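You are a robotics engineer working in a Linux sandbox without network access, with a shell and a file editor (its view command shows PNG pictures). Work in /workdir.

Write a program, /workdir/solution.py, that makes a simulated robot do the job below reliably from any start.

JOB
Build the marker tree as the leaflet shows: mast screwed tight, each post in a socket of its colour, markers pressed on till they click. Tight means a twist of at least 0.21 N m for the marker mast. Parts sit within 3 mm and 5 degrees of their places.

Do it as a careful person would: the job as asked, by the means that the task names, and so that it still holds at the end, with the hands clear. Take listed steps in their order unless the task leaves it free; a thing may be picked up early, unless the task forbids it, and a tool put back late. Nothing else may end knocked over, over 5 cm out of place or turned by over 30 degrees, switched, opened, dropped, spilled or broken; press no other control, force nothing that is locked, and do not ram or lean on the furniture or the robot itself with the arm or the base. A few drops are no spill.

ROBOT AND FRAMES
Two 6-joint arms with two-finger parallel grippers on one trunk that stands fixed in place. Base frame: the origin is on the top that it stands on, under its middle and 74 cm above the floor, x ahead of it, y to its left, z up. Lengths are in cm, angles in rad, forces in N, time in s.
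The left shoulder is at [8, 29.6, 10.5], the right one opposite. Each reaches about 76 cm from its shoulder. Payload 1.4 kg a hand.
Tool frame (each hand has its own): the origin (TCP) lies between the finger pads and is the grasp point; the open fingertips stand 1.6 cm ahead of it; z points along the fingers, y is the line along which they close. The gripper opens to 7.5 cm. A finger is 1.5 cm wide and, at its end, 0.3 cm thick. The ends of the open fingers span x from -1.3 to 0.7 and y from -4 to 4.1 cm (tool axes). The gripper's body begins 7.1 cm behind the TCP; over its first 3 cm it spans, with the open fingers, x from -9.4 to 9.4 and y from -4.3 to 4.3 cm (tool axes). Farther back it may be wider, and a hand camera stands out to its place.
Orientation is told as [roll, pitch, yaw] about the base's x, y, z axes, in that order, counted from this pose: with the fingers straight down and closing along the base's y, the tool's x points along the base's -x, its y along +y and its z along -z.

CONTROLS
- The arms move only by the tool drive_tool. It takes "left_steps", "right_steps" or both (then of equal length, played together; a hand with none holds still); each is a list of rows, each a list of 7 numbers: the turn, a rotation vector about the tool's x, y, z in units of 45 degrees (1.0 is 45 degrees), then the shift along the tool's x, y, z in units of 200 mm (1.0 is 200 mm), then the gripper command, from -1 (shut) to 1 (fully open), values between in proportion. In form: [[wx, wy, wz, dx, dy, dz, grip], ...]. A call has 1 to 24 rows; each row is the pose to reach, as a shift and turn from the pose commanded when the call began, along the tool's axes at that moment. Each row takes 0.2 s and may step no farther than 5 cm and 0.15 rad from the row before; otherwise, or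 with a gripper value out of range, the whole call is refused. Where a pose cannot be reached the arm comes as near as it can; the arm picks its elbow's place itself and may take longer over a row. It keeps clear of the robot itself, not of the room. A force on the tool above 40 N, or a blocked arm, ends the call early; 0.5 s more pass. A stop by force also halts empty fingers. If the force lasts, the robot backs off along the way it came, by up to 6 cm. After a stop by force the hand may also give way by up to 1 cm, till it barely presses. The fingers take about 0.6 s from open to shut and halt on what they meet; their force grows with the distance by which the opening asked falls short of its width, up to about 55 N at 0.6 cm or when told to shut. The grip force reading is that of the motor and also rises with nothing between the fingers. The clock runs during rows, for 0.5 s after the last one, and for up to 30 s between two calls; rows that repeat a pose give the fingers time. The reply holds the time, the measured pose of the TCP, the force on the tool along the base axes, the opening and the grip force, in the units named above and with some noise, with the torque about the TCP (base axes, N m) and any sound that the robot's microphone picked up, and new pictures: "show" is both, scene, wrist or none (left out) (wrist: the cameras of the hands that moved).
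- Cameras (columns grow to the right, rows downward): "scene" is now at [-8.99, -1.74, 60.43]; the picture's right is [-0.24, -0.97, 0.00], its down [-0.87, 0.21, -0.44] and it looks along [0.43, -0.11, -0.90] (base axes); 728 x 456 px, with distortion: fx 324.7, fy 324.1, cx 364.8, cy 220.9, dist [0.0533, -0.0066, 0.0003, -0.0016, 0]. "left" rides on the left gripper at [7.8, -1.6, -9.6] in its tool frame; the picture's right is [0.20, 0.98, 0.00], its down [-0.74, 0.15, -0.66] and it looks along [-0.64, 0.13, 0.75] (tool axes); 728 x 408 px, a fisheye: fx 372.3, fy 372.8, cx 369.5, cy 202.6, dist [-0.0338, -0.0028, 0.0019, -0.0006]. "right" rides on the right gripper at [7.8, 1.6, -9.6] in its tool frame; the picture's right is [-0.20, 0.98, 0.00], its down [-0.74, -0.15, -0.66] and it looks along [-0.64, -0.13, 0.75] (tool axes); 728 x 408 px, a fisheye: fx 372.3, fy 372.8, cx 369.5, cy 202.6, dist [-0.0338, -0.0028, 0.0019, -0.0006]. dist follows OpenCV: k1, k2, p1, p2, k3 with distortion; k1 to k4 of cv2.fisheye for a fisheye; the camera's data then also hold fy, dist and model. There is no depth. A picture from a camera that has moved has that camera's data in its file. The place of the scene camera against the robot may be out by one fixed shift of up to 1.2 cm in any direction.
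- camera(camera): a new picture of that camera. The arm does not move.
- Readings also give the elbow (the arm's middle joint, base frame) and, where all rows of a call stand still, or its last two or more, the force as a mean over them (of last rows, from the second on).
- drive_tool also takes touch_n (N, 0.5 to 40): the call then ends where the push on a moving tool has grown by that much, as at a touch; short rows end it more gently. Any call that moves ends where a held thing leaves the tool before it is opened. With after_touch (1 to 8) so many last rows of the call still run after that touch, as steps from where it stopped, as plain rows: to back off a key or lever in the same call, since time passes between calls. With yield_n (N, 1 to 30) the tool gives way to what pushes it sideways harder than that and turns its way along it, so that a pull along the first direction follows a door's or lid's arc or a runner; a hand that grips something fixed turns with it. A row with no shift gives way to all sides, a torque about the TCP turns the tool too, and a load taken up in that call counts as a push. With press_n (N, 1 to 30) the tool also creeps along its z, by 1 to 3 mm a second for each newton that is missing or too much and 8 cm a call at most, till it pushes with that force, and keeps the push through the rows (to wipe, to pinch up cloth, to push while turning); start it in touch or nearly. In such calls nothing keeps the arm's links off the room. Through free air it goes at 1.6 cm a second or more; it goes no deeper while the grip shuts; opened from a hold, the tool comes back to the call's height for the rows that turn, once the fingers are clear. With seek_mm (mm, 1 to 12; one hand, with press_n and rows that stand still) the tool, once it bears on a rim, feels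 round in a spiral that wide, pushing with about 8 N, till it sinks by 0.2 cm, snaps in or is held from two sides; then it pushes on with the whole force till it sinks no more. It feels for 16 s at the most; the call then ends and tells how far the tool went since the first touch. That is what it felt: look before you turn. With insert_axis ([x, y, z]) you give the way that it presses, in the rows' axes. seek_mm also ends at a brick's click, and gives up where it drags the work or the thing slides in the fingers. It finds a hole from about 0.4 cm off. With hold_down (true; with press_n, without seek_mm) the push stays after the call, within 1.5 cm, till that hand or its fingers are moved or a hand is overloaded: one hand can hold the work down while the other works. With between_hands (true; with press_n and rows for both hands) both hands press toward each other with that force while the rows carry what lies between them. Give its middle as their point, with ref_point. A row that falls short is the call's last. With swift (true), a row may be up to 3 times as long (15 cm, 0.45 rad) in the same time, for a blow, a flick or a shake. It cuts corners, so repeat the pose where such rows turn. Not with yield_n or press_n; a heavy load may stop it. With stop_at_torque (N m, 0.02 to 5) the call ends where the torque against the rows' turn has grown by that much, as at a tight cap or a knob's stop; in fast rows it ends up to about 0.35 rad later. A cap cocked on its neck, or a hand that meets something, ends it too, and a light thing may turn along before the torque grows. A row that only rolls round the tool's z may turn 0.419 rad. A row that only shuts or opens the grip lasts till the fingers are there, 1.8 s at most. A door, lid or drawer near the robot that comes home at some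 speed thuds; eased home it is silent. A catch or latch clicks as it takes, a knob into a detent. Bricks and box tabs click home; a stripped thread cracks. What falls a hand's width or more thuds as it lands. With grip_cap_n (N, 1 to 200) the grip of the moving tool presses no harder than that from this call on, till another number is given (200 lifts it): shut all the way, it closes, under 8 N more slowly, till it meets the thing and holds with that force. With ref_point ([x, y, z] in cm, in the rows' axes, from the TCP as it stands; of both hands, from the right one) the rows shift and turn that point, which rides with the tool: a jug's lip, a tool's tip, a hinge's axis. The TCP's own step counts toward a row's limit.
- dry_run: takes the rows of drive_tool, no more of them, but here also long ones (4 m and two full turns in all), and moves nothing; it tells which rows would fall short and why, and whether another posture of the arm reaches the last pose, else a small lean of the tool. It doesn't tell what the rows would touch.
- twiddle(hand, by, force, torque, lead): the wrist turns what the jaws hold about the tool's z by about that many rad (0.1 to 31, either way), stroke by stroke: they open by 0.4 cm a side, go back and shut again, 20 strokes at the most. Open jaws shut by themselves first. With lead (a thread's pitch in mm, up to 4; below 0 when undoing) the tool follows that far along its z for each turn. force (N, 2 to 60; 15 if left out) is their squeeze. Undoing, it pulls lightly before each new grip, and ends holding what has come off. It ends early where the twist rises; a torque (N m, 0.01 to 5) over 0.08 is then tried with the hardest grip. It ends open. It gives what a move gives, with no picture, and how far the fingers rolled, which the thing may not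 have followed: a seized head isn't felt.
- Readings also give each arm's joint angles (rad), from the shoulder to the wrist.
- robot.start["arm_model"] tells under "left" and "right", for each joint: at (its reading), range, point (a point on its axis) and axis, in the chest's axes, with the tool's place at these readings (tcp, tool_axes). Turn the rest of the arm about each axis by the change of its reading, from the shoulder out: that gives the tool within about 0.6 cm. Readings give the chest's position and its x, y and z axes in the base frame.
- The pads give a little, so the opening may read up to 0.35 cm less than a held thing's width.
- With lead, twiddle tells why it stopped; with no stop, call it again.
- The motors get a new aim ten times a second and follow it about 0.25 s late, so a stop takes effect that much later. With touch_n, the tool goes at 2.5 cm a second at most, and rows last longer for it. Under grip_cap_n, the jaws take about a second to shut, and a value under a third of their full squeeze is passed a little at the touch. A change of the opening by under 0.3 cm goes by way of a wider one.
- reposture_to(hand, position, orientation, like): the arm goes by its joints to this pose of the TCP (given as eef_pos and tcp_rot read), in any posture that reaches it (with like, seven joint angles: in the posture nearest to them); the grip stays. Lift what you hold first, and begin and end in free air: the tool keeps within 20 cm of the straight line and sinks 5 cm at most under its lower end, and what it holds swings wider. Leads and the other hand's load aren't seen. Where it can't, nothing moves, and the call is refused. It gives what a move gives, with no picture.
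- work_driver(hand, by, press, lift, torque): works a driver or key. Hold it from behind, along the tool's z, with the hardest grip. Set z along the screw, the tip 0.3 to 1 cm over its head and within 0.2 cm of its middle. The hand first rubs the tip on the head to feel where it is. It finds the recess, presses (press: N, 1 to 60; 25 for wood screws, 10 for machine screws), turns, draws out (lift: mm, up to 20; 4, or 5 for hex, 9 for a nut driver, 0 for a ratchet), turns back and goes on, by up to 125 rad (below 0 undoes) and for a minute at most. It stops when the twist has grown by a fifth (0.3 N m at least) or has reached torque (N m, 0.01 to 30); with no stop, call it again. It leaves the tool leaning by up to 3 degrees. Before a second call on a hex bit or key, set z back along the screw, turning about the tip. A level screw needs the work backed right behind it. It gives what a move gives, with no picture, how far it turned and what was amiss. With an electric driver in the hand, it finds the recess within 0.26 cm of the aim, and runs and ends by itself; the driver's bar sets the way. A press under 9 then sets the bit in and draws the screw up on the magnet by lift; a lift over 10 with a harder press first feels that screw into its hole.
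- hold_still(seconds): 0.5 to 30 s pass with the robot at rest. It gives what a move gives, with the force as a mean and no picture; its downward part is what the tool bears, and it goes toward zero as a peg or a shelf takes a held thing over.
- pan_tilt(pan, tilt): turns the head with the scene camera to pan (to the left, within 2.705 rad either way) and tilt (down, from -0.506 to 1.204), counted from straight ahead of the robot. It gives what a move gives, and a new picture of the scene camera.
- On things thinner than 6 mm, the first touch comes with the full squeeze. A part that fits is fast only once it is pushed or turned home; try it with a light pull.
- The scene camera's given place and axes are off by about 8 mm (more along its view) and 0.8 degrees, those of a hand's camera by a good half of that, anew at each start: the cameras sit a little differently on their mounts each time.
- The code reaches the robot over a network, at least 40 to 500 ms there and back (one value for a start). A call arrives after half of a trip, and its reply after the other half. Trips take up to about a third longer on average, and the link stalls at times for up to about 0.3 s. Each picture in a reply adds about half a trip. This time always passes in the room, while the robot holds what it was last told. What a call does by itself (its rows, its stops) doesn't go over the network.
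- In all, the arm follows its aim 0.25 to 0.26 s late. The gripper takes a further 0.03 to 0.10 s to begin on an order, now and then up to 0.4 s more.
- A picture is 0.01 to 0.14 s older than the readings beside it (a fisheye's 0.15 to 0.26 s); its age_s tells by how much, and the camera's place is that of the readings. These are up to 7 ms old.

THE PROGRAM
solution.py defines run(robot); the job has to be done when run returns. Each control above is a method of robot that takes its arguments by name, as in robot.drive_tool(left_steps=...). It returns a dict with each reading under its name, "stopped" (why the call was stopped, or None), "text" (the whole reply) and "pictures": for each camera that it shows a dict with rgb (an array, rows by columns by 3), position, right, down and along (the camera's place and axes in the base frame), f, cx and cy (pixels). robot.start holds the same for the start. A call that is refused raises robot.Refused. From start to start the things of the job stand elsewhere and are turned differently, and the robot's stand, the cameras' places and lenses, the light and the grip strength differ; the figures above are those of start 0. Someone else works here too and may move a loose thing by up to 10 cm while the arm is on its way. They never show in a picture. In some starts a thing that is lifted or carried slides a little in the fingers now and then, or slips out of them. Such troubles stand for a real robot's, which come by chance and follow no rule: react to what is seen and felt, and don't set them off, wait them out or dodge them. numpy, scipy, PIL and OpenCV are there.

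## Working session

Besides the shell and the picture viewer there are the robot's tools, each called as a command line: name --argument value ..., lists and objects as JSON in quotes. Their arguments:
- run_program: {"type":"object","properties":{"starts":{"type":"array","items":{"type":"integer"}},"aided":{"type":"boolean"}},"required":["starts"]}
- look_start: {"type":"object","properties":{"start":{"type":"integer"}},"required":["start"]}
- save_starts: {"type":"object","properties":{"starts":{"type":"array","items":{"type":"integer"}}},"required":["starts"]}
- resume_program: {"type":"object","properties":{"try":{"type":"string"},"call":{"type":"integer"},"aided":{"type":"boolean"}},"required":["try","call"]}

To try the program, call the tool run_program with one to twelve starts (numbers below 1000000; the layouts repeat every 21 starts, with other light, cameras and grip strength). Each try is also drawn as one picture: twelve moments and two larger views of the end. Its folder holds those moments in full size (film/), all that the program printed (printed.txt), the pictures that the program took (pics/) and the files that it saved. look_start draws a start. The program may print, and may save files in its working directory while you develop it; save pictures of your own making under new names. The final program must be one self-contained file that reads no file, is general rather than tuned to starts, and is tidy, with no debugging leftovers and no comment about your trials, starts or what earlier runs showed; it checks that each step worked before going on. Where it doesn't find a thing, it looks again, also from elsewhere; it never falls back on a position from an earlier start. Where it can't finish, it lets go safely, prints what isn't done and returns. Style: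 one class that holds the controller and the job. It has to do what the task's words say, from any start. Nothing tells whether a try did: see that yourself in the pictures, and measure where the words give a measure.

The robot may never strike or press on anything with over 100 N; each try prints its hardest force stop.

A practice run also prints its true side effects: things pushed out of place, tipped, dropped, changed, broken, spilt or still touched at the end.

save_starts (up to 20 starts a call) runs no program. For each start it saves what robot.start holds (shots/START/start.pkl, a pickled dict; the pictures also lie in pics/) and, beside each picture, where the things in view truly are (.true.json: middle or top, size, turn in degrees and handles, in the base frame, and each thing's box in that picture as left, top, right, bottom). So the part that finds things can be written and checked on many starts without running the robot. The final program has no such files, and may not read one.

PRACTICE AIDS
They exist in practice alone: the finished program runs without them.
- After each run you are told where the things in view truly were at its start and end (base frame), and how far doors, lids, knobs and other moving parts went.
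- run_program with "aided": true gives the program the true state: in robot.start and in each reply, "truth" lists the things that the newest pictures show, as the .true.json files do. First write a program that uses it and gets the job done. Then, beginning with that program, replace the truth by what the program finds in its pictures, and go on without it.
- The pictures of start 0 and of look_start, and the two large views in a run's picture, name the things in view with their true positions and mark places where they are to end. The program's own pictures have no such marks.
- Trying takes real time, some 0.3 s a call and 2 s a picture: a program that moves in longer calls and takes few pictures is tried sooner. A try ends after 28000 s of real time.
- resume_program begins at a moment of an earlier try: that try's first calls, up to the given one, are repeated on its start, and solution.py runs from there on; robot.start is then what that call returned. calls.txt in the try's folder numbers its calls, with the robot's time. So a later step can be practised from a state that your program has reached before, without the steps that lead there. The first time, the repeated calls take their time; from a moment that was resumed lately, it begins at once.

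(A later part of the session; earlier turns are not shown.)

```bash
cd /workdir/dev; ls -la . src; wc -l src/*.py; cat mk.sh; cat harness.py
```

```text
.:
total 16460
drwxr-xr-x 4 agent agent    4096 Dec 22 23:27 .
drwxr-xr-x 7 agent agent    4096 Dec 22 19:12 ..
-rw-r--r-- 1 agent agent  831265 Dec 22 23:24 a.png
-rw-r--r-- 1 agent agent   97307 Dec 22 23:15 b.png
-rw-r--r-- 1 agent agent 3286789 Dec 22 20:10 b1.pkl
-rw-r--r-- 1 agent agent    2513 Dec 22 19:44 ba.py
-rw-r--r-- 1 agent agent  358298 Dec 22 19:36 ba_005_start1.pkl
-rw-r--r-- 1 agent agent  353483 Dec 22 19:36 ba_005_start22.pkl
-rw-r--r-- 1 agent agent    4832 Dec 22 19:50 base.py
-rw-r--r-- 1 agent agent  459615 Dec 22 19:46 bb_005_start1.pkl
-rw-r--r-- 1 agent agent  459418 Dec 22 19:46 bb_005_start22.pkl
-rw-r--r-- 1 agent agent     629 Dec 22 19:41 cal1.py
-rw-r--r-- 1 agent agent    1805 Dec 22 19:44 chk.py
-rw-r--r-- 1 agent agent    2400 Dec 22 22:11 dbg.py
-rw-r--r-- 1 agent agent    1328 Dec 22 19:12 e1.py
-rw-r--r-- 1 agent agent    1413 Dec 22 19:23 e2.py
-rw-r--r-- 1 agent agent     862 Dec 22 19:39 e3.py
-rw-r--r-- 1 agent agent    2037 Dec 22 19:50 e4.py
-rw-r--r-- 1 agent agent     330 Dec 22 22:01 ed.py
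-rw-r--r-- 1 agent agent    1635 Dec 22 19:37 err.py
-rw-r--r-- 1 agent agent    1677 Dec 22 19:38 err2.py
-rw-r--r-- 1 agent agent  126299 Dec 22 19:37 errdata.pkl
-rw-r--r-- 1 agent agent    3316 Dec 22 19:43 fing.py
-rw-r--r-- 1 agent agent    2947 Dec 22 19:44 geo.py
-rw-r--r-- 1 agent agent    4766 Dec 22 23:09 harness.py
-rw-r--r-- 1 agent agent     951 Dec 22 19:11 kin.py
-rw-r--r-- 1 agent agent     908 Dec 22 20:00 lay.py
-rw-r--r-- 1 agent agent  998990 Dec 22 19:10 leaf.png
-rw-r--r-- 1 agent agent 2689940 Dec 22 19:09 m0.png
-rw-r--r-- 1 agent agent 2707810 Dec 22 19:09 m1.png
-rw-r--r-- 1 agent agent 2721486 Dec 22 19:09 m2.png
-rw-r--r-- 1 agent agent 1425079 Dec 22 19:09 m3.png
-rwxr-xr-x 1 agent agent     120 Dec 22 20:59 mk.sh
-rw-r--r-- 1 agent agent     238 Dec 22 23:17 o1.txt
-rw-r--r-- 1 agent agent     407 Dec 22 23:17 o2.txt
-rw-r--r-- 1 agent agent    1502 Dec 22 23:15 p1.py
-rw-r--r-- 1 agent agent    1738 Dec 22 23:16 p2.py
-rw-r--r-- 1 agent agent    1052 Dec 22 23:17 p3.py
-rw-r--r-- 1 agent agent     767 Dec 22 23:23 p4.py
-rw-r--r-- 1 agent agent     672 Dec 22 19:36 plot.py
drwxr-xr-x 2 agent agent    4096 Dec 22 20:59 src
drwxr-xr-x 2 agent agent    4096 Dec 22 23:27 src_bak
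-rw-r--r-- 1 agent agent    1627 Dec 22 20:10 t.py
-rw-r--r-- 1 agent agent     739 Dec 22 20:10 t2.py
-rw-r--r-- 1 agent agent    1162 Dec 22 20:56 t3.py
-rw-r--r-- 1 agent agent     992 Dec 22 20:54 t4.py
-rw-r--r-- 1 agent agent    2245 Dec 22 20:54 t5.py
-rw-r--r-- 1 agent agent    2131 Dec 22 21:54 t6.py
-rw-r--r-- 1 agent agent    2107 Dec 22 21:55 t6b.py
-rw-r--r-- 1 agent agent     539 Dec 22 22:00 t7.py
-rw-r--r-- 1 agent agent     481 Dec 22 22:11 t8.py
-rw-r--r-- 1 agent agent     475 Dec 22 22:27 t9.py
-rw-r--r-- 1 agent agent   79889 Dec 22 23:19 tree.py
-rw-r--r-- 1 agent agent    8999 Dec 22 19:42 trk.py
-rw-r--r-- 1 agent agent     585 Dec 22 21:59 v.py
-rw-r--r-- 1 agent agent     385 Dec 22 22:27 v2.py
-rw-r--r-- 1 agent agent    1801 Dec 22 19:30 vis0.py
-rw-r--r-- 1 agent agent     598 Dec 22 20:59 x1.py
-rw-r--r-- 1 agent agent     964 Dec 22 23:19 x10.py
-rw-r--r-- 1 agent agent    2397 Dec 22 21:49 x2.py
-rw-r--r-- 1 agent agent     942 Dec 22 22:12 x3.py
-rw-r--r-- 1 agent agent    1811 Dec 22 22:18 x4.py
-rw-r--r-- 1 agent agent     968 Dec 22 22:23 x5.py
-rw-r--r-- 1 agent agent     797 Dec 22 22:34 x6.py
-rw-r--r-- 1 agent agent     720 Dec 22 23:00 x7.py
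-rw-r--r-- 1 agent agent    1189 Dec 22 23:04 x8.py
-rw-r--r-- 1 agent agent     233 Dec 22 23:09 x9.py

src:
total 120
drwxr-xr-x 2 agent agent  4096 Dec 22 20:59 .
drwxr-xr-x 4 agent agent  4096 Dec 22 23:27 ..
-rw-r--r-- 1 agent agent 11998 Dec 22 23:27 10_geometry.py
-rw-r--r-- 1 agent agent 14407 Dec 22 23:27 20_models.py
-rw-r--r-- 1 agent agent 18742 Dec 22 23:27 30_core.py
-rw-r--r-- 1 agent agent 11215 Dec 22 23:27 40_find.py
-rw-r--r-- 1 agent agent 11777 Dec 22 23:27 50_move.py
-rw-r--r-- 1 agent agent  8224 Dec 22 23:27 60_survey.py
-rw-r--r-- 1 agent agent 24646 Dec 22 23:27 70_job.py
   279 src/10_geometry.py
   257 src/20_models.py
   343 src/30_core.py
   191 src/40_find.py
   202 src/50_move.py
   154 src/60_survey.py
   484 src/70_job.py
  1910 total
#!/bin/bash
cd /workdir/dev; cat src/*.py > tree.py
if [ -n "$1" ]; then cat tree.py harness.py $1 > ../solution.py; fi


# ======================= dev harness =======================
import pickle as _pk, os as _os, time as _tm, traceback as _tb, functools as _ft
np.set_printoptions(precision=2, suppress=True, linewidth=200)
def _extra(o):
    return [l for l in o.get('text','').split('\n') if l and not l.startswith(('left_','right_','chest','head pan','time_s')) and 'joints allow' not in l]
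class Dev(TreeBuilder):
    ncalls=0; now=0.; npic=0; depth=0; verbose=True
    def __getstate__(s):
        d=dict(s.__dict__); d.pop('robot',None); d['sounds']=''; return d
    def say(s,*a):
        open('trace.txt','a').write(f'[{s.ncalls} {s.now:.0f}s] '+'  '*s.depth+' '.join(str(x) for x in a)+'\n')
    def call(s,control,**k):
        o=super().call(control,**k); s.ncalls+=1; s.now=o.get('time_s',s.now); s.last=o.get('truth')
        if s.last: s.truths={**getattr(s,'truths',{}),**{(t['name'],tuple(t['centre'])):t for t in s.last}}
        x=_extra(o)
        if (x and control not in('camera','pan_tilt')) or o.get('stopped'): s.say('TEXT',control,o.get('stopped'),x)
        return o
    def view_of(s,name,picture):
        v=super().view_of(name,picture); s.npic+=1; v.n=s.npic
        _os.makedirs('v',exist_ok=True); p=dict(picture); p['rgb']=cv2.imencode('.jpg',picture['rgb'],[cv2.IMWRITE_JPEG_QUALITY,97,cv2.IMWRITE_JPEG_SAMPLING_FACTOR,cv2.IMWRITE_JPEG_SAMPLING_FACTOR_444])[1]
        d=s.__getstate__(); d['cov']=s.cov
        _pk.dump((d,name,p),open(f'v/{s.npic}.pkl','wb')); return v
    def see(s,view,*a):
        v=super().see(view,*a)
        s.say(f'pic {view.n} {view.camera.name}',' '.join(f"{s.tag(s.bodies[i])}:{int(x*99)}" for i,x in view.scores.items())); return v
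    def find(s,view,body):
        r=super().find(view,body)
        if r: s.say('found',s.tag(body),s.world(body)[:3,3],f'{view.scores[body.number]:.2f} tilt {np.degrees(tilt(s.world(body))):.0f}')
        return r
    def tag(s,b): return ''.join(w[0] for w in b.name.split())+str(b.number) if ' ' in b.name else b.name[:4]
    def fmt(s,x):
        if isinstance(x,Record): return s.tag(x) if hasattr(x,'number') else '.'
        if isinstance(x,np.ndarray) and x.shape==(4,4): return str(x[:3,3])
        if isinstance(x,np.ndarray) and x.size>6: return '..'
        if isinstance(x,(tuple,list)): return '('+','.join(s.fmt(y) for y in x[:4])+')'
        return f'{x:.2f}' if isinstance(x,float) else str(x)
    def compare(s):
        out=[]
        for b in s.parts+[s.leaflet]:
            if not b.known: out.append(s.tag(b)+':?'); continue
            c=apply(s.world(b),b.shape.centre)[0]; T=[np.array(k[1]) for k in getattr(s,'truths',{}) if k[0].endswith(b.name)]
            if T:
                e=min(norm((t-c)[:2]) for t in T)
                if e>(1.5 if b is not s.leaflet else 2.5): out.append(f'{s.tag(b)}:{e:.1f}')
        return ' '.join(out)
    def checkpoint(s,name):
        _pk.dump(s.__getstate__(),open(f'ck_{name}.pkl','wb')); s.say('CHECKPOINT',name,'call',s.ncalls); print('checkpoint',name,'call',s.ncalls)
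    def slide(s,hand,tool,*a,**k):
        super().slide(hand,tool,*a,**k); T=s.world(hand); x=''
        if hand.held is not None and getattr(s,'seat',None): o=s.offset(hand.held,*s.seat); x=f'off {o[:3,3]} tilt {np.degrees(tilt(o)):.1f}'
        s.say('slide',k or '','miss',T[:3,3]-tool[:3,3],'F',hand.force,'w',hand.width,x,'lag',np.round((hand.q-hand.command)*1000,1))
    def carry(s,hand,parent,pose):
        s.seat=(parent,pose); return super().carry(hand,parent,pose)
    def release(s,*a,**k):
        s.seat=None; return super().release(*a,**k)
    def look(s,hand,*a):
        v=super().look(hand,*a)
        if hand.held is not None:
            x=''
            if getattr(s,'seat',None):
                o=s.offset(hand.held,*s.seat); J=s.relative(s.seat[0],hand.held)[1]; x=f'off {o[:3,3]} tilt {np.degrees(tilt(o)):.1f} sd {np.sqrt(np.diag(J@s.cov@J.T))[:3]}'
            s.say('  held',hand.held.pose[:3,3],hand.held.pose[:3,2],x)
        return v
def _traced(name):
    f=getattr(Dev,name)
    def g(s,*a,**k):
        s.say(name,*[s.fmt(x) for x in a]); s.depth+=1; t=_tm.process_time()
        try:
            r=f(s,*a,**k)
            if r is not None: s.say('->',s.fmt(r),f'cpu {_tm.process_time()-t:.1f}')
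            return r
        except RuntimeError as e:
            if not hasattr(e,'said'): s.say('RAISE',e); e.said=1
            raise
        finally: s.depth-=1
    setattr(Dev,name,g)
for _n in 'survey travel plan pick carry insert line_up release mount search relay screw verify recover seat_check put_down'.split():
    if hasattr(Dev,_n): _traced(_n)
def restore(robot,path):
    d=Dev.__new__(Dev); d.__dict__.update(_pk.load(open(path,'rb'))); d.robot=robot; d.depth=0; d.read(robot.start); return d
```

```bash
cd /workdir/dev; cat src/10_geometry.py src/20_models.py
```

```text
"""Builds the marker tree with two arms, their hand cameras and the scene camera.

Lengths are in cm, angles in rad, forces in N, and poses are 4x4 matrices. One Kalman filter holds
the errors of both arms, the mounts of the cameras and the poses of all parts, and is fed by fitting
the parts' outlines to the pictures. Grasps and paths are planned against that estimate.
"""
from contextlib import suppress
from types import SimpleNamespace as Record

import cv2
import numpy as np
from scipy.linalg import block_diag
from scipy.spatial.distance import cdist
from scipy.spatial.transform import Rotation

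AHEAD, LEFT, UP = np.eye(3)
DOWN = np.diag([-1.0, 1.0, -1.0, 1.0])


# ---------------------------------------------------------------- poses

def frame(position=(0, 0, 0), turn=(0, 0, 0)):
    """Pose (or poses) from a position and a rotation vector."""
    position, turn = np.broadcast_arrays(np.asarray(position, float), np.asarray(turn, float))
    pose = np.zeros(position.shape[:-1] + (4, 4))
    rotation = Rotation.from_rotvec(turn.reshape(-1, 3).copy()).as_matrix()
    pose[..., :3, :3] = rotation.reshape(pose.shape[:-2] + (3, 3))
    pose[..., :3, 3] = position
    pose[..., 3, 3] = 1
    return pose


def spin(angle, axis=UP):
    return frame(turn=np.multiply.outer(angle, axis))


def lift(height):
    return frame(np.multiply.outer(height, UP))


def twist(pose):
    """Position and rotation vector of a pose (or poses), side by side."""
    turn = Rotation.from_matrix(pose[..., :3, :3].reshape(-1, 3, 3)).as_rotvec()
    return np.concatenate([pose[..., :3, 3], turn.reshape(pose.shape[:-2] + (3,))], -1)


def inverse(pose):
    return np.linalg.inv(pose)


def apply(pose, points):
    return points @ np.swapaxes(pose[..., :3, :3], -1, -2) + pose[..., None, :3, 3]


def adjoint(pose):
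    """Carries a small motion from the axes of a pose into those of its parent."""
    rotation = pose[:3, :3]
    return np.block([[rotation, np.cross(pose[:3, 3], rotation.T).T], [np.zeros((3, 3)), rotation]])


def norm(vectors):
    return np.linalg.norm(vectors, axis=-1)


def unit(vectors):
    return vectors / (norm(vectors)[..., None] + 1e-12)


def swing(source, target):
    """The shortest rotation that takes one direction to another."""
    axis = np.cross(source, target)
    angle = np.arctan2(norm(axis), np.sum(source * target, -1))
    return frame(turn=unit(axis + [1e-9, 0, 0]) * angle[..., None])


def tilt(pose):
    return np.arccos(np.clip(pose[2, 2], -1, 1))


def ease(count):
    """Shares of a way that start and end gently."""
    return (1 - np.cos(np.pi * np.arange(1, count + 1) / count)) / 2


# ---------------------------------------------------------------- arms

JOINT_LOW = np.array([-2.583, -1.536, 0.035, -1.536, 0.035, -2.059])
JOINT_HIGH = np.array([3.019, 2.059, 3.054, 1.536, 3.107, 2.059])
STIFFNESS = np.array([8000, 8000, 8000, 1000, 1000, 1000])  # N cm per rad
BACKLASH = np.array([0.0017, 0, 0, 0, 0.001, 0.0004])
SAG = np.array([0.007, -0.001, 0.015, 0.0105])
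WRIST_TO_TCP = np.array([4.4, 0, 16.63])


def links(side, q):
    """Poses of the six links and of the tool; side is 1 for the right arm and -1 for the left."""
    origins = [(6, -30 * side, 10.5), (2, 0, 0), (0, 0, 26.4), (-6, 0, 24.5), (0, 0, 7.4), (0, 0, 0)]
    angles = q - [0, 0, 0, 0, np.pi / 2, 0]
    poses = [np.eye(4)]
    for joint, (origin, axis) in enumerate(zip(origins, joint_axes(side))):
        poses.append(poses[-1] @ frame(origin, angles[..., joint, None] * axis))
    return poses[1:] + [poses[-1] @ frame(WRIST_TO_TCP)]


def joint_axes(side):
    return np.array([(0, 0, side), (0, 1, 0), (0, 1, 0), (0, 1, 0), (side, 0, 0), (0, 0, side)], float)


def joint_twists(side, q):
    """How each joint moves space: columns of velocity at the origin and rate of turn."""
    poses = np.array(links(side, q)[:6])
    axes = np.einsum("jab,jb->ja", poses[:, :3, :3], joint_axes(side))
    return np.hstack([np.cross(poses[:, :3, 3], axes), axes]).T


def solve_arm(side, tool):
    """Joint angles for a tool pose (or poses); NaN where it is too far."""
    wrist = tool[..., :3, 3] - tool[..., :3, :3] @ WRIST_TO_TCP - [6, -30 * side, 10.5]
    heading = np.arctan2(wrist[..., 1], wrist[..., 0])
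    rest = spin(-heading) @ tool
    pitch = np.arctan2(rest[..., 0, 2], rest[..., 2, 2]) % (2 * np.pi)
    bend = -np.arcsin(np.clip(rest[..., 1, 2], -1, 1))
    roll = np.arctan2(rest[..., 1, 0], rest[..., 1, 1])
    out = np.hypot(wrist[..., 0], wrist[..., 1]) - 2 - 7.4 * np.sin(pitch)
    high = wrist[..., 2] - 7.4 * np.cos(pitch)
    upper, lower = 26.4, np.hypot(6, 24.5)
    cosine = (out ** 2 + high ** 2 - upper ** 2 - lower ** 2) / (2 * upper * lower)
    elbow = np.arccos(np.where(abs(cosine) < 1, cosine, np.nan))
    q2 = np.arctan2(out, high) - np.arctan2(lower * np.sin(elbow), upper + lower * cosine)
    q3 = elbow + np.arctan2(6, 24.5)
    return np.stack([side * heading, q2, q3, pitch - q2 - q3, np.pi / 2 + side * bend, side * roll], -1)


def error_terms(q):
    """Maps six joint offsets, four sags and six passing errors to the errors of the joints."""
    pitch = np.cumsum(q[..., 1:4], -1) - [0, 0.24, 0]
    load = np.concatenate([np.sin(pitch), np.cos(q[..., 4:5])], -1)
    same = np.broadcast_to(np.eye(6), q.shape[:-1] + (6, 6))
    return np.concatenate([same, np.eye(6)[:, 1:5] * load[..., None, :], same], -1)


def joint_room(q):
    """Angle left to the nearest joint limit, stretched elbow or wrist over the shoulder."""
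    pitch = np.cumsum(q[..., 1:4], -1)
    out = 2 + np.sin(pitch) @ [26.4, 24.5, 7.4] - 6 * np.cos(pitch[..., 1])
    room = np.minimum(q - JOINT_LOW, JOINT_HIGH - q).min(-1)
    room = np.minimum.reduce([room, (q[..., 2] - 0.45) / 2, (out - 7) / 20, 1.3 - abs(q[..., 4] - np.pi / 2)])
    return np.nan_to_num(room, nan=-1.0)


# ---------------------------------------------------------------- solids

def cylinder(material, radius, low, high, x=0.0, y=0.0):
    return Record(kind="cylinder", material=material, radius=radius, half=(high - low) / 2,
                  centre=np.array([x, y, (low + high) / 2]))


def ball(material, radius, centre):
    return Record(kind="ball", material=material, radius=radius, centre=np.array(centre, float))


def prism(material, bottom, top, pose=np.eye(4)):
    """Convex solid between two level rectangles, each given as x0, x1, y0, y1, z."""
    corners = np.array([[(x0, y0, z), (x1, y0, z), (x1, y1, z), (x0, y1, z)] for x0, x1, y0, y1, z in (bottom, top)])
    low, high = apply(pose, corners)
    sides = unit(np.cross(np.roll(low, -1, 0) - low, high - low))
    normals = np.vstack([sides, -pose[:3, 2], pose[:3, 2]])
    return Record(kind="prism", material=material, low=low, high=high, normals=normals,
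                  offsets=np.sum(normals * np.vstack([low, low[0], high[0]]), 1))


def box(material, x0, x1, y0, y1, low, high, pose=np.eye(4)):
    return prism(material, (x0, x1, y0, y1, low), (x0, x1, y0, y1, high), pose)


def chain(start, end, count):
    """A row of beads, each given as x, y, z, radius."""
    return np.linspace(start, end, count)


def beads_of(solid):
    """Spheres that roughly make up a solid."""
    if solid.kind == "ball":
        return np.r_[solid.centre, solid.radius][None]
    if solid.kind == "cylinder":
        reach = max(solid.half - solid.radius, 0) * UP
        count = 1 + int(np.ceil(2 * reach[2] / max(solid.radius, 0.6)))
        return chain(np.r_[solid.centre - reach, solid.radius], np.r_[solid.centre + reach, solid.radius], count)
    corners = np.stack([solid.low, solid.high])
    start, end = corners[:, [0, 3]].mean((0, 1)), corners[:, [1, 2]].mean((0, 1))
    radius = norm(solid.high[3] - solid.low[0]) / 2
    return chain(np.r_[start, radius], np.r_[end, radius], 2 + int(norm(end - start) / 1.5))


def shape(*solids):
    beads = np.vstack([beads_of(solid) for solid in solids])
    centre = (beads[:, :3].min(0) + beads[:, :3].max(0)) / 2
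    return Record(solids=solids, beads=beads, centre=centre,
                  radius=np.max(norm(beads[:, :3] - centre) + 1.42 * beads[:, 3]))


def underside(form, poses):
    """Height of a shape's lowest point at a pose (or poses)."""
    lows = []
    for solid in form.solids:
        if solid.kind == "prism":
            lows.append(apply(poses, np.vstack([solid.low, solid.high]))[..., 2].min(-1))
            continue
        steep = np.minimum(abs(poses[..., 2, 2]), 1)
        down = solid.radius if solid.kind == "ball" else solid.half * steep + solid.radius * np.sqrt(1 - steep ** 2)
        lows.append(apply(poses, solid.centre)[..., 0, 2] - down)
    return np.min(lows, 0)


def distance(solid, points):
    """Distance of points from a solid, negative inside; a little short near a prism's edges."""
    if solid.kind == "prism":
        return (points @ solid.normals.T - solid.offsets).max(-1)
    points = points - solid.centre
    if solid.kind == "ball":
        return norm(points) - solid.radius
    out, high = norm(points[..., :2]) - solid.radius, abs(points[..., 2]) - solid.half
    return np.hypot(np.maximum(out, 0), np.maximum(high, 0)) + np.minimum(np.maximum(out, high), 0)


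def first_hit(solid, eye, rays):
    """How far each unit ray from eye goes before it meets a solid."""
    with np.errstate(all="ignore"):
        if solid.kind == "prism":
            slope = rays @ solid.normals.T
            cross = (solid.offsets - solid.normals @ eye) / slope
            near, far = np.where(slope < 0, cross, -np.inf).max(-1), np.where(slope >= 0, cross, np.inf).min(-1)
        else:
            eye, axes = eye - solid.centre, 3 if solid.kind == "ball" else 2
            a, b = np.sum(rays[..., :axes] ** 2, -1), rays[..., :axes] @ eye[:axes]
            root = np.sqrt(b * b - a * (eye[:axes] @ eye[:axes] - solid.radius ** 2))
            near, far = (-b - root) / a, (root - b) / a
            if solid.kind == "cylinder":
                middle, span = -eye[2] / rays[..., 2], solid.half / abs(rays[..., 2])
                near, far = np.maximum(near, middle - span), np.minimum(far, middle + span)
        return np.where((near > 0) & (near < far), near, np.inf)


def outline(solid, eye, step):
    """Middles and vectors of short pieces of the edges that a solid may show to eye."""
    def split(length):
        count = int(np.clip(length / step, 8, 40))
        return (np.arange(count)[:, None] + 0.5) / count, count

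    def segment(start, end):
        share, count = split(norm(end - start))
        return np.stack([start + share * (end - start), np.tile((end - start) / count, (count, 1))])

    def circle(centre, u, v):
        share, count = split(2 * np.pi * max(norm(u), 3 * step))
        cos, sin = np.cos(2 * np.pi * share), np.sin(2 * np.pi * share)
        return np.stack([centre + cos * u + sin * v, (cos * v - sin * u) * 2 * np.pi / count])

    if solid.kind == "prism":
        low, high = solid.low, solid.high
        ends = zip(np.vstack([low, high, low]), np.vstack([np.roll(low, 1, 0), np.roll(high, 1, 0), high]))
        return np.hstack([segment(start, end) for start, end in ends])
    sight, radius = eye - solid.centre, solid.radius
    across = unit(np.cross(sight + [1e-6, 0, 0], UP))
    if solid.kind == "ball":
        ratio = min(radius / norm(sight), 1)
        rim = radius * np.sqrt(1 - ratio ** 2)
        return circle(solid.centre + sight * ratio ** 2, rim * across, rim * np.cross(unit(sight), across))
    toward, half = np.cross(UP, across), solid.half * UP
    pieces = [circle(solid.centre + half, radius * across, radius * toward)]
    if solid.half > 0.02:
        ratio = radius / max(norm(sight[:2]), radius)
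        pieces.append(circle(solid.centre - half, radius * across, radius * toward))
        for side in (-1, 1):
            middle = solid.centre + radius * (ratio * toward + side * np.sqrt(1 - ratio ** 2) * across)
            pieces.append(segment(middle - half, middle + half))
    return np.hstack(pieces)


# ---------------------------------------------------------------- the things of the job

POST_LENGTH = {"red": 5.5, "yellow": 7.5, "blue": 9.7}
COLOURS = ["red", "blue", "yellow"] * 2  # round the spider and along the rack
ARM_ANGLES = np.arange(6) * np.pi / 3 + [0, 0.0375, -0.0322, 0.0525, -0.0375, 0.0307]
SOCKETS = np.c_[np.cos(ARM_ANGLES), np.sin(ARM_ANGLES)] * np.c_[[8.376, 5.993, 7.812, 6.626, 8.012, 5.781]]
CUPS = np.c_[(np.arange(6) - 2.5) * 4.9, np.zeros(6)]
MAST_LENGTH, PIN_LENGTH = 10.7, 0.72


def spider_shape():
    solids = [cylinder("black", 2.1, 0, 1.12), box("gap", -0.69, 0.69, -0.69, 0.69, 1.12, 1.125)]
    for colour, angle, socket in zip(COLOURS, ARM_ANGLES, SOCKETS):
        solids += [box("black", 1.9, norm(socket) - 0.5, -0.58, 0.58, 0, 0.8, spin(angle)),
                   cylinder("black", 0.92, 0, 0.37, *socket), cylinder(colour, 0.926, 0.37, 1.8, *socket),
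                   cylinder("hole", 0.39, 1.8, 1.805, *socket)]
    return shape(*solids)


def pin_solids(length):
    shoulder = length - PIN_LENGTH
    return cylinder("steel", 0.48, shoulder - 0.19, shoulder), cylinder("steel", 0.2, shoulder, length - 0.1)


def post_shape(colour):
    length = POST_LENGTH[colour]
    return shape(cylinder("plug", 0.33, 0, 1.42), cylinder(colour, 0.614, 1.42, 3.69),
                 cylinder("black", 0.305, 3.69, length - PIN_LENGTH - 0.19), *pin_solids(length))


SHAPES = {
    "base": shape(box("steel", -3.46, 3.46, -3.46, 3.46, 0, 0.78), cylinder("steel", 1.6, 0.78, 2.3),
                  box("steel", -0.65, 0.65, -0.65, 0.65, 2.3, 3.1), cylinder("steel", 0.38, 3.1, 5.13),
                  *[cylinder("black", 0.31, 0.78, 0.8, x, y) for x in (-2.6, 2.6) for y in (-2.6, 2.6)]),
    "rack": shape(box("wood", -13.83, 13.94, -7.67, 1.67, 0, 0.585),
                  *[cylinder("wood", 0.99, 0.585, 2.04, x) for x, _ in CUPS],
                  *[cylinder("plug", 0.15, 0.585, 1.2, x, -6) for x, _ in CUPS]),
    "block": shape(box("wood", -5, 5, -2, 2, 0, 0.585)),
    "leaflet": shape(prism("white", (-21, 21, -9.65, 9.65, 0), (-21, 21, 3.6, 3.9, 26.5))),
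    "spider": spider_shape(),
    "collar": shape(cylinder("white", 1.495, 0, 0.87), cylinder("bore", 0.43, 0.87, 0.875),
                    cylinder("bore", 0.43, -0.005, 0)),
    "mast": shape(cylinder("green", 1.02, 0, 0.47), cylinder("green", 1.375, 0.47, 1.64),
                  cylinder("green", 0.755, 1.64, 2.39), cylinder("black", 0.356, 2.39, 9.8), *pin_solids(MAST_LENGTH)),
    **{colour + " post": post_shape(colour) for colour in POST_LENGTH},
    "small marker": shape(ball("grey", 0.954, (0, 0, 1.075)), cylinder("black", 0.567, 0, 0.4)),
    "large marker": shape(ball("grey", 1.397, (0, 0, 1.556)), cylinder("black", 0.6, 0, 0.4)),
}


def ring(radius, height, count=12):
    return spin(np.arange(count) * 2 * np.pi / count)[:, :3, 0] * radius + height * UP


def grid(xs, ys, zs):
    return np.stack(np.meshgrid(xs, ys, zs, indexing="ij"), -1).reshape(-1, 3).astype(float)


def border(x0, x1, y0, y1):
    return np.vstack([grid(np.linspace(x0, x1, 6), (y0, y1), 0), grid((x0, x1), np.linspace(y0, y1, 5)[1:-1], 0)])


def coloured(places, heights):
    return {colour: np.array([(*place, z) for place, own in zip(places, COLOURS) if own == colour for z in heights])
            for colour in POST_LENGTH}


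PROBES = {  # points of each thing by the hue that a picture shows there; a search starts from the first hue
    "base": {"pale": grid((-3, -1.5, 0, 1.5, 3), (-3, -1.5, 0, 1.5, 3), 0.78), "table": border(-4.6, 4.6, -4.6, 4.6)},
    "rack": {**coloured(CUPS, (3.0, 3.8)), "wood": grid(np.linspace(-13, 13, 9), (-7, -5, -3), 0.585)},
    "block": {"wood": grid((-4.4, -2, 0, 2, 4.4), (-1.4, 0, 1.4), 0.585), "table": border(-6, 6, -3, 3)},
    "leaflet": {"pale": np.array([(x, 0.506 * z - 9.65, z) for x in np.linspace(-20, 20, 11) for z in (0.7, 2, 6, 14)]),
                "table": np.vstack([grid(np.linspace(-22, 22, 12), (-11, -13), 0), grid((-22.5, 22.5), (-10, -9), 0)])},
    "spider": {**coloured(SOCKETS, (1.0, 1.6)), "black": np.c_[np.vstack([SOCKETS * 0.4, SOCKETS * 0.6]), np.full(12, 0.6)]},
    "collar": {"pale": ring(1.05, 0.8), "ground": ring(2.3, 0.4)},
    "mast": {"green": ring(0.9, 1.1), "black": grid(0, 0, np.linspace(4, 9, 6))},
    **{colour + " post": {colour: grid(0, 0, (1.9, 2.3, 2.7, 3.1)), "not table": grid(0, 0, np.linspace(0.4, length - 0.8, 9))}
       for colour, length in POST_LENGTH.items()},
    "small marker": {"pale": np.vstack([ring(0.45, 1.3, 6), ring(0, 1.1, 1)]), "ground": ring(1.75, 1.075)},
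    "large marker": {"pale": np.vstack([ring(0.95, 1.8, 8), ring(0, 1.6, 1)]), "ground": ring(2.4, 1.556)},
}
LYING = {"mast": frame((0, 0, 1.5), (0, np.radians(96), 0)),
         **{colour + " post": frame((0, 0, 0.63), (0, np.radians(90.5), 0)) for colour in POST_LENGTH}}
MARKER_RESTS = np.array([np.eye(4)] + [spin(heading) @ spin(slant, LEFT) for slant in np.radians(np.arange(68, 180, 12))
                                       for heading in np.arange(0, 2 * np.pi, 0.22 / np.sin(slant))])

# How each part is held and mounted: its width between the pads, the opening with which the fingers come,
# the height on its axis at which it is held, the lowest height that a fingertip may reach, how far it
# slides onto its seat, and the push that seats it.
HANDLING = {
    "spider": Record(width=1.16, opening=2.7, height=0.5, lowest=0.15, travel=2.75, push=6),
    "collar": Record(width=2.99, opening=4.5, height=0.55, lowest=0.17, travel=1.6, push=4),
    "mast": Record(width=0.71, opening=3.2, height=6.2, lowest=2.7, travel=0.25, push=3),
    "hub": Record(width=2.75, opening=4.5, height=1.1, lowest=0.25),
    **{colour + " post": Record(width=1.23, opening=2.8, height=3.15, lowest=1.85, travel=1.43, push=12)
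       for colour in POST_LENGTH},
    "small marker": Record(width=1.91, opening=3.4, height=1.075, lowest=0.25, travel=PIN_LENGTH, push=8),
    "large marker": Record(width=2.79, opening=4.3, height=1.556, lowest=0.25, travel=PIN_LENGTH, push=8),
}
SPIDER_LEVEL, COLLAR_LEVEL, THREAD_START, MAST_LEVEL, SOCKET_DEPTH = 2.42, 3.55, 4.95, 4.42, 0.4
THREAD_TURNS = 26  # rad from the thread's start until the mast is snug
TIGHT, TIGHTENING = 0.21, 0.42  # N m: what the job asks, and the reading that leaves room for the joints' friction
HOVER = 4.5
TRIES, INSERT_TRIES = 12, 3
LEANS = np.radians([-25, -12, 0, 12, 22, 30, 37, 44])
YAWS = np.radians(np.arange(0, 360, 15))

# ---------------------------------------------------------------- the robot's own shape

FINGER_TIP = 1.55
FINGER_SECTIONS = np.array([  # z, from x, to x, inner y, outer y beyond half the opening
    (1.46, -0.53, 0.64, 0.0, 0.28), (-1.21, -2.89, 0.64, 0.07, 0.757), (-5.5, -6.15, 0.67, 0.34, 2.52)])
COLUMN = shape(cylinder("robot", 5.2, 0, 1.6), cylinder("robot", 3.8, 0, 9),
               prism("robot", (-2.5, 2.5, -2.5, 2.5, 6), (-18, -13, -2.5, 2.5, 54)))
FOOT = shape(box("robot", -3.6, 3.6, -10.2, 10.2, 0, 0.6), cylinder("robot", 4.2, 0, 6))
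SHUNNED = [*COLUMN.solids, *(box("robot", 2.4, 9.6, y - 10.2, y + 10.2, 0, 6.7) for y in (-30, 30))]


def finger_shape(width):
    solids = []
    for side in (-1, 1):
        cuts = [(x0, x1, *sorted(side * (width / 2 + np.array(ys))), z) for z, x0, x1, *ys in FINGER_SECTIONS]
        solids += [prism("black", cuts[1], cuts[0]), prism("black", cuts[2], cuts[1])]
    reach = max(width / 2 + 2.7, 4.3)
    return shape(*solids, box("robot", -9.4, 0.7, -reach, reach, -9, -5.6))


def finger_beads(width):
    rows = [chain((-0.53, width / 2 + 0.14, FINGER_TIP - 0.02, 0.02), (0.64, width / 2 + 0.14, FINGER_TIP - 0.02, 0.02), 2)]
    for z in (1.25, 0.65, 0, -0.7, -1.5, -2.5, -3.6, -4.9):
        x0, x1, inner, outer = (np.interp(-z, -FINGER_SECTIONS[:, 0], c) for c in FINGER_SECTIONS[:, 1:].T)
        y, radius = (width + inner + outer) / 2, (outer - inner) / 2 + 0.06
        rows.append(chain((x0 + radius, y, z, radius), (x1 - radius, y, z, radius), 3 if z > 0.3 else 5))
    return np.vstack(rows + [row * [1, -1, 1, 1] for row in rows])


def hand_beads(side, width):
    """The gripper's body and camera, in the tool's axes."""
    reach = max(width / 2 + 2.7, 4.3) - 1.5
    rail = [chain((x, -reach, -7.4, 1.8), (x, reach, -7.4, 1.8), 5) for x in (-0.9, -3.4, -5.9, -8.3)]
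    return np.vstack(rail + [chain((-4.4, 0, -10, 3.4), (-4.4, 0, -16.6, 3.6), 4),
                             chain((0, 0, -10.5, 1.5), (5.5, 1.1 * side, -11, 1.5), 4),
                             [(8.6, 1.8 * side, -10.5, 2.4)]])


LINK_BEADS = {  # by link, in its own axes
    0: np.array([(1, 0, -1, 6.2)]),
    1: np.vstack([chain((0, 0, 5, 4.3), (0, 0, 22, 4.3), 5), [(0, 0, 26.4, 5.2)]]),
    2: np.vstack([chain((-4, 0, 3, 5), (-6, 0, 20, 3.8), 6), [(-6, 0, 24.5, 4.3), (-6, 0, -1.5, 4.5)]]),
    3: np.array([(0, 0, 4, 3.8), (-4.2, 0, 7.4, 3.4), (-6.8, 0, 7.2, 3.4), (-4.5, 0, 3, 3.2)]),
}

# ---------------------------------------------------------------- pictures

MATERIALS = {  # colours once the table is balanced to its own; None for what has no sure colour
    "table": (88, 113, 132), "red": (135, 42, 38), "yellow": (165, 140, 38), "blue": (46, 68, 130),
    "green": (48, 95, 54), "black": (48, 48, 48), "wood": (163, 140, 100), "steel": (132, 132, 132),
    "grey": (132, 132, 132), "white": (180, 180, 178), "hole": (15, 15, 15), "bore": (50, 70, 90), "gap": None, "plug": None,
    "robot": None}
MATERIAL_INDEX = {name: index for index, name in enumerate(MATERIALS)}


def contrast(first, second):
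    """Colour direction of an edge between two materials, with little weight on their shading."""
    if MATERIALS[first] is None or MATERIALS[second] is None:
        return np.zeros(3)
    change = np.subtract(MATERIALS[second], MATERIALS[first], dtype=float)
    hue = change - change.mean()
    if norm(hue) > 25:
        pale = {first, second} & {"steel", "grey", "white"} and "bore" not in (first, second)
        change = hue + change.mean() * (0 if pale else 0.35)
    return unit(change) * (norm(change) > 25)


CONTRAST = np.array([[contrast(first, second) for second in MATERIALS] for first in MATERIALS])


def project(lens, points):
    """Pixels of points in the camera's axes."""
    k = lens.dist
    if lens.fisheye:
        out = norm(points[..., :2]) + 1e-12
        angle = np.arctan2(out, points[..., 2])
        flat = points[..., :2] * (angle * np.polyval([k[3], k[2], k[1], k[0], 1], angle ** 2) / out)[..., None]
    else:
        x, y = np.moveaxis(points[..., :2] / np.maximum(points[..., 2:], 0.3 * norm(points)[..., None]), -1, 0)
        r2 = x * x + y * y
        gain = np.polyval([k[4], k[1], k[0], 1], r2)
        flat = np.stack([x * gain + 2 * k[2] * x * y + k[3] * (r2 + 2 * x * x),
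                         y * gain + 2 * k[3] * x * y + k[2] * (r2 + 2 * y * y)], -1)
    return flat * lens.focal + lens.centre


def unproject(lens, pixels):
    """Unit rays of pixels in the camera's axes."""
    flat = ((np.asarray(pixels, float) - lens.centre) / lens.focal).reshape(-1, 1, 2)
    undistort = cv2.fisheye.undistortPoints if lens.fisheye else cv2.undistortPoints
    flat = undistort(flat, np.eye(3), lens.dist).reshape(-1, 2)
    return unit(np.c_[flat, np.ones(len(flat))])


def in_picture(lens, points, border=6):
    pixels = project(lens, points)
    inside = np.all((pixels > border) & (pixels < lens.size - 1 - border), -1)
    return inside & (unit(points)[..., 2] > 0.5)


def pixel_values(image, pixels):
    """Values at the nearest pixels."""
    height, width = image.shape[:2]
    column, row = np.moveaxis(np.clip(pixels + 0.5, 0, [width - 1, height - 1]).astype(int), -1, 0)
    return image.reshape(height * width, *image.shape[2:])[row * width + column]


def balanced(rgb):
    """The picture with its colours scaled so that the table has its usual one."""
    pixels = rgb.reshape(-1, 3)[::7].astype(np.float32)
    red, green, blue = pixels.T
    table = pixels[(blue > 1.22 * red) & (green > 1.08 * red) & (blue > 1.05 * green) & (blue > 50)]
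    gain = MATERIALS["table"] / np.median(table, 0) if len(table) > 500 else np.ones(3)
    return rgb * gain.astype(np.float32)


def hues(image):
    """Masks of the hues by which things are looked for."""
    red, green, blue = cv2.split(cv2.GaussianBlur(image, (0, 0), 0.6))
    total = red + green + blue + 15
    warm, leafy = (red - blue) / total, (green - (red + blue) / 2) / total
    bluish = (abs(warm + 0.125) < 0.055) & (abs(leafy - 0.005) < 0.025) & (total > 150)
    sums = cv2.blur(np.dstack([total * bluish, bluish]).astype(np.float32), (41, 41))
    light = total * (sums[..., 1] + 0.01) / (sums[..., 0] + 0.01 * sum(MATERIALS["table"]))
    masks = {"red": (leafy < -0.06) & (warm > 0.15), "yellow": (leafy > 0.06) & (warm > 0.15),
             "blue": (leafy < -0.02) & (warm < -0.1), "green": (leafy > 0.11) & (warm < 0.1),
             "wood": (abs(warm - 0.17) < 0.09) & (abs(leafy - 0.03) < 0.03),
             "pale": (abs(warm) < 0.065) & (abs(leafy) < 0.03) & (light > 0.82),
             "black": (light < 0.75) & (abs(leafy) < 0.06), "table": bluish & (light > 0.6)}
    return {**masks, "not table": ~masks["table"], "ground": masks["table"] | masks["wood"]}


def nearest_edges(image, pixels, normals, contrasts, reach):
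    """Offset along each normal to the best edge of the expected contrast, and its strength from 0 to 1."""
    offsets = np.arange(-reach - 1.5, reach + 1.51, 0.5)
    line = pixels[:, None] + offsets[:, None] * normals[:, None]
    along = normals[:, None, ::-1] * [-0.7, 0.7]
    colours = sum(cv2.remap(image, (line + side * along).astype(np.float32), None, cv2.INTER_CUBIC,
                            borderMode=cv2.BORDER_REPLICATE) for side in (-1, 0, 1)) / 3
    profile = np.einsum("noc,nc->no", colours, contrasts)
    rise = profile[:, 4:] - profile[:, :-4]
    before, here, after, offsets = rise[:, :-2], rise[:, 1:-1], rise[:, 2:], offsets[3:-3]
    score = np.where((here >= before) & (here > after), here, 0) * np.exp(-(offsets / (reach + 0.7)) ** 2)
    best = np.arange(len(score)), score.argmax(1)
    bend = np.minimum(before[best] - 2 * here[best] + after[best], -1e-6)
    found = (score[best] > 0) & (here[best] > 7)
    offset = offsets[best[1]] + 0.25 * (before[best] - after[best]) / bend
    return np.where(found, offset, 0), np.where(found, np.minimum(here[best] / 25, 1), 0)
```

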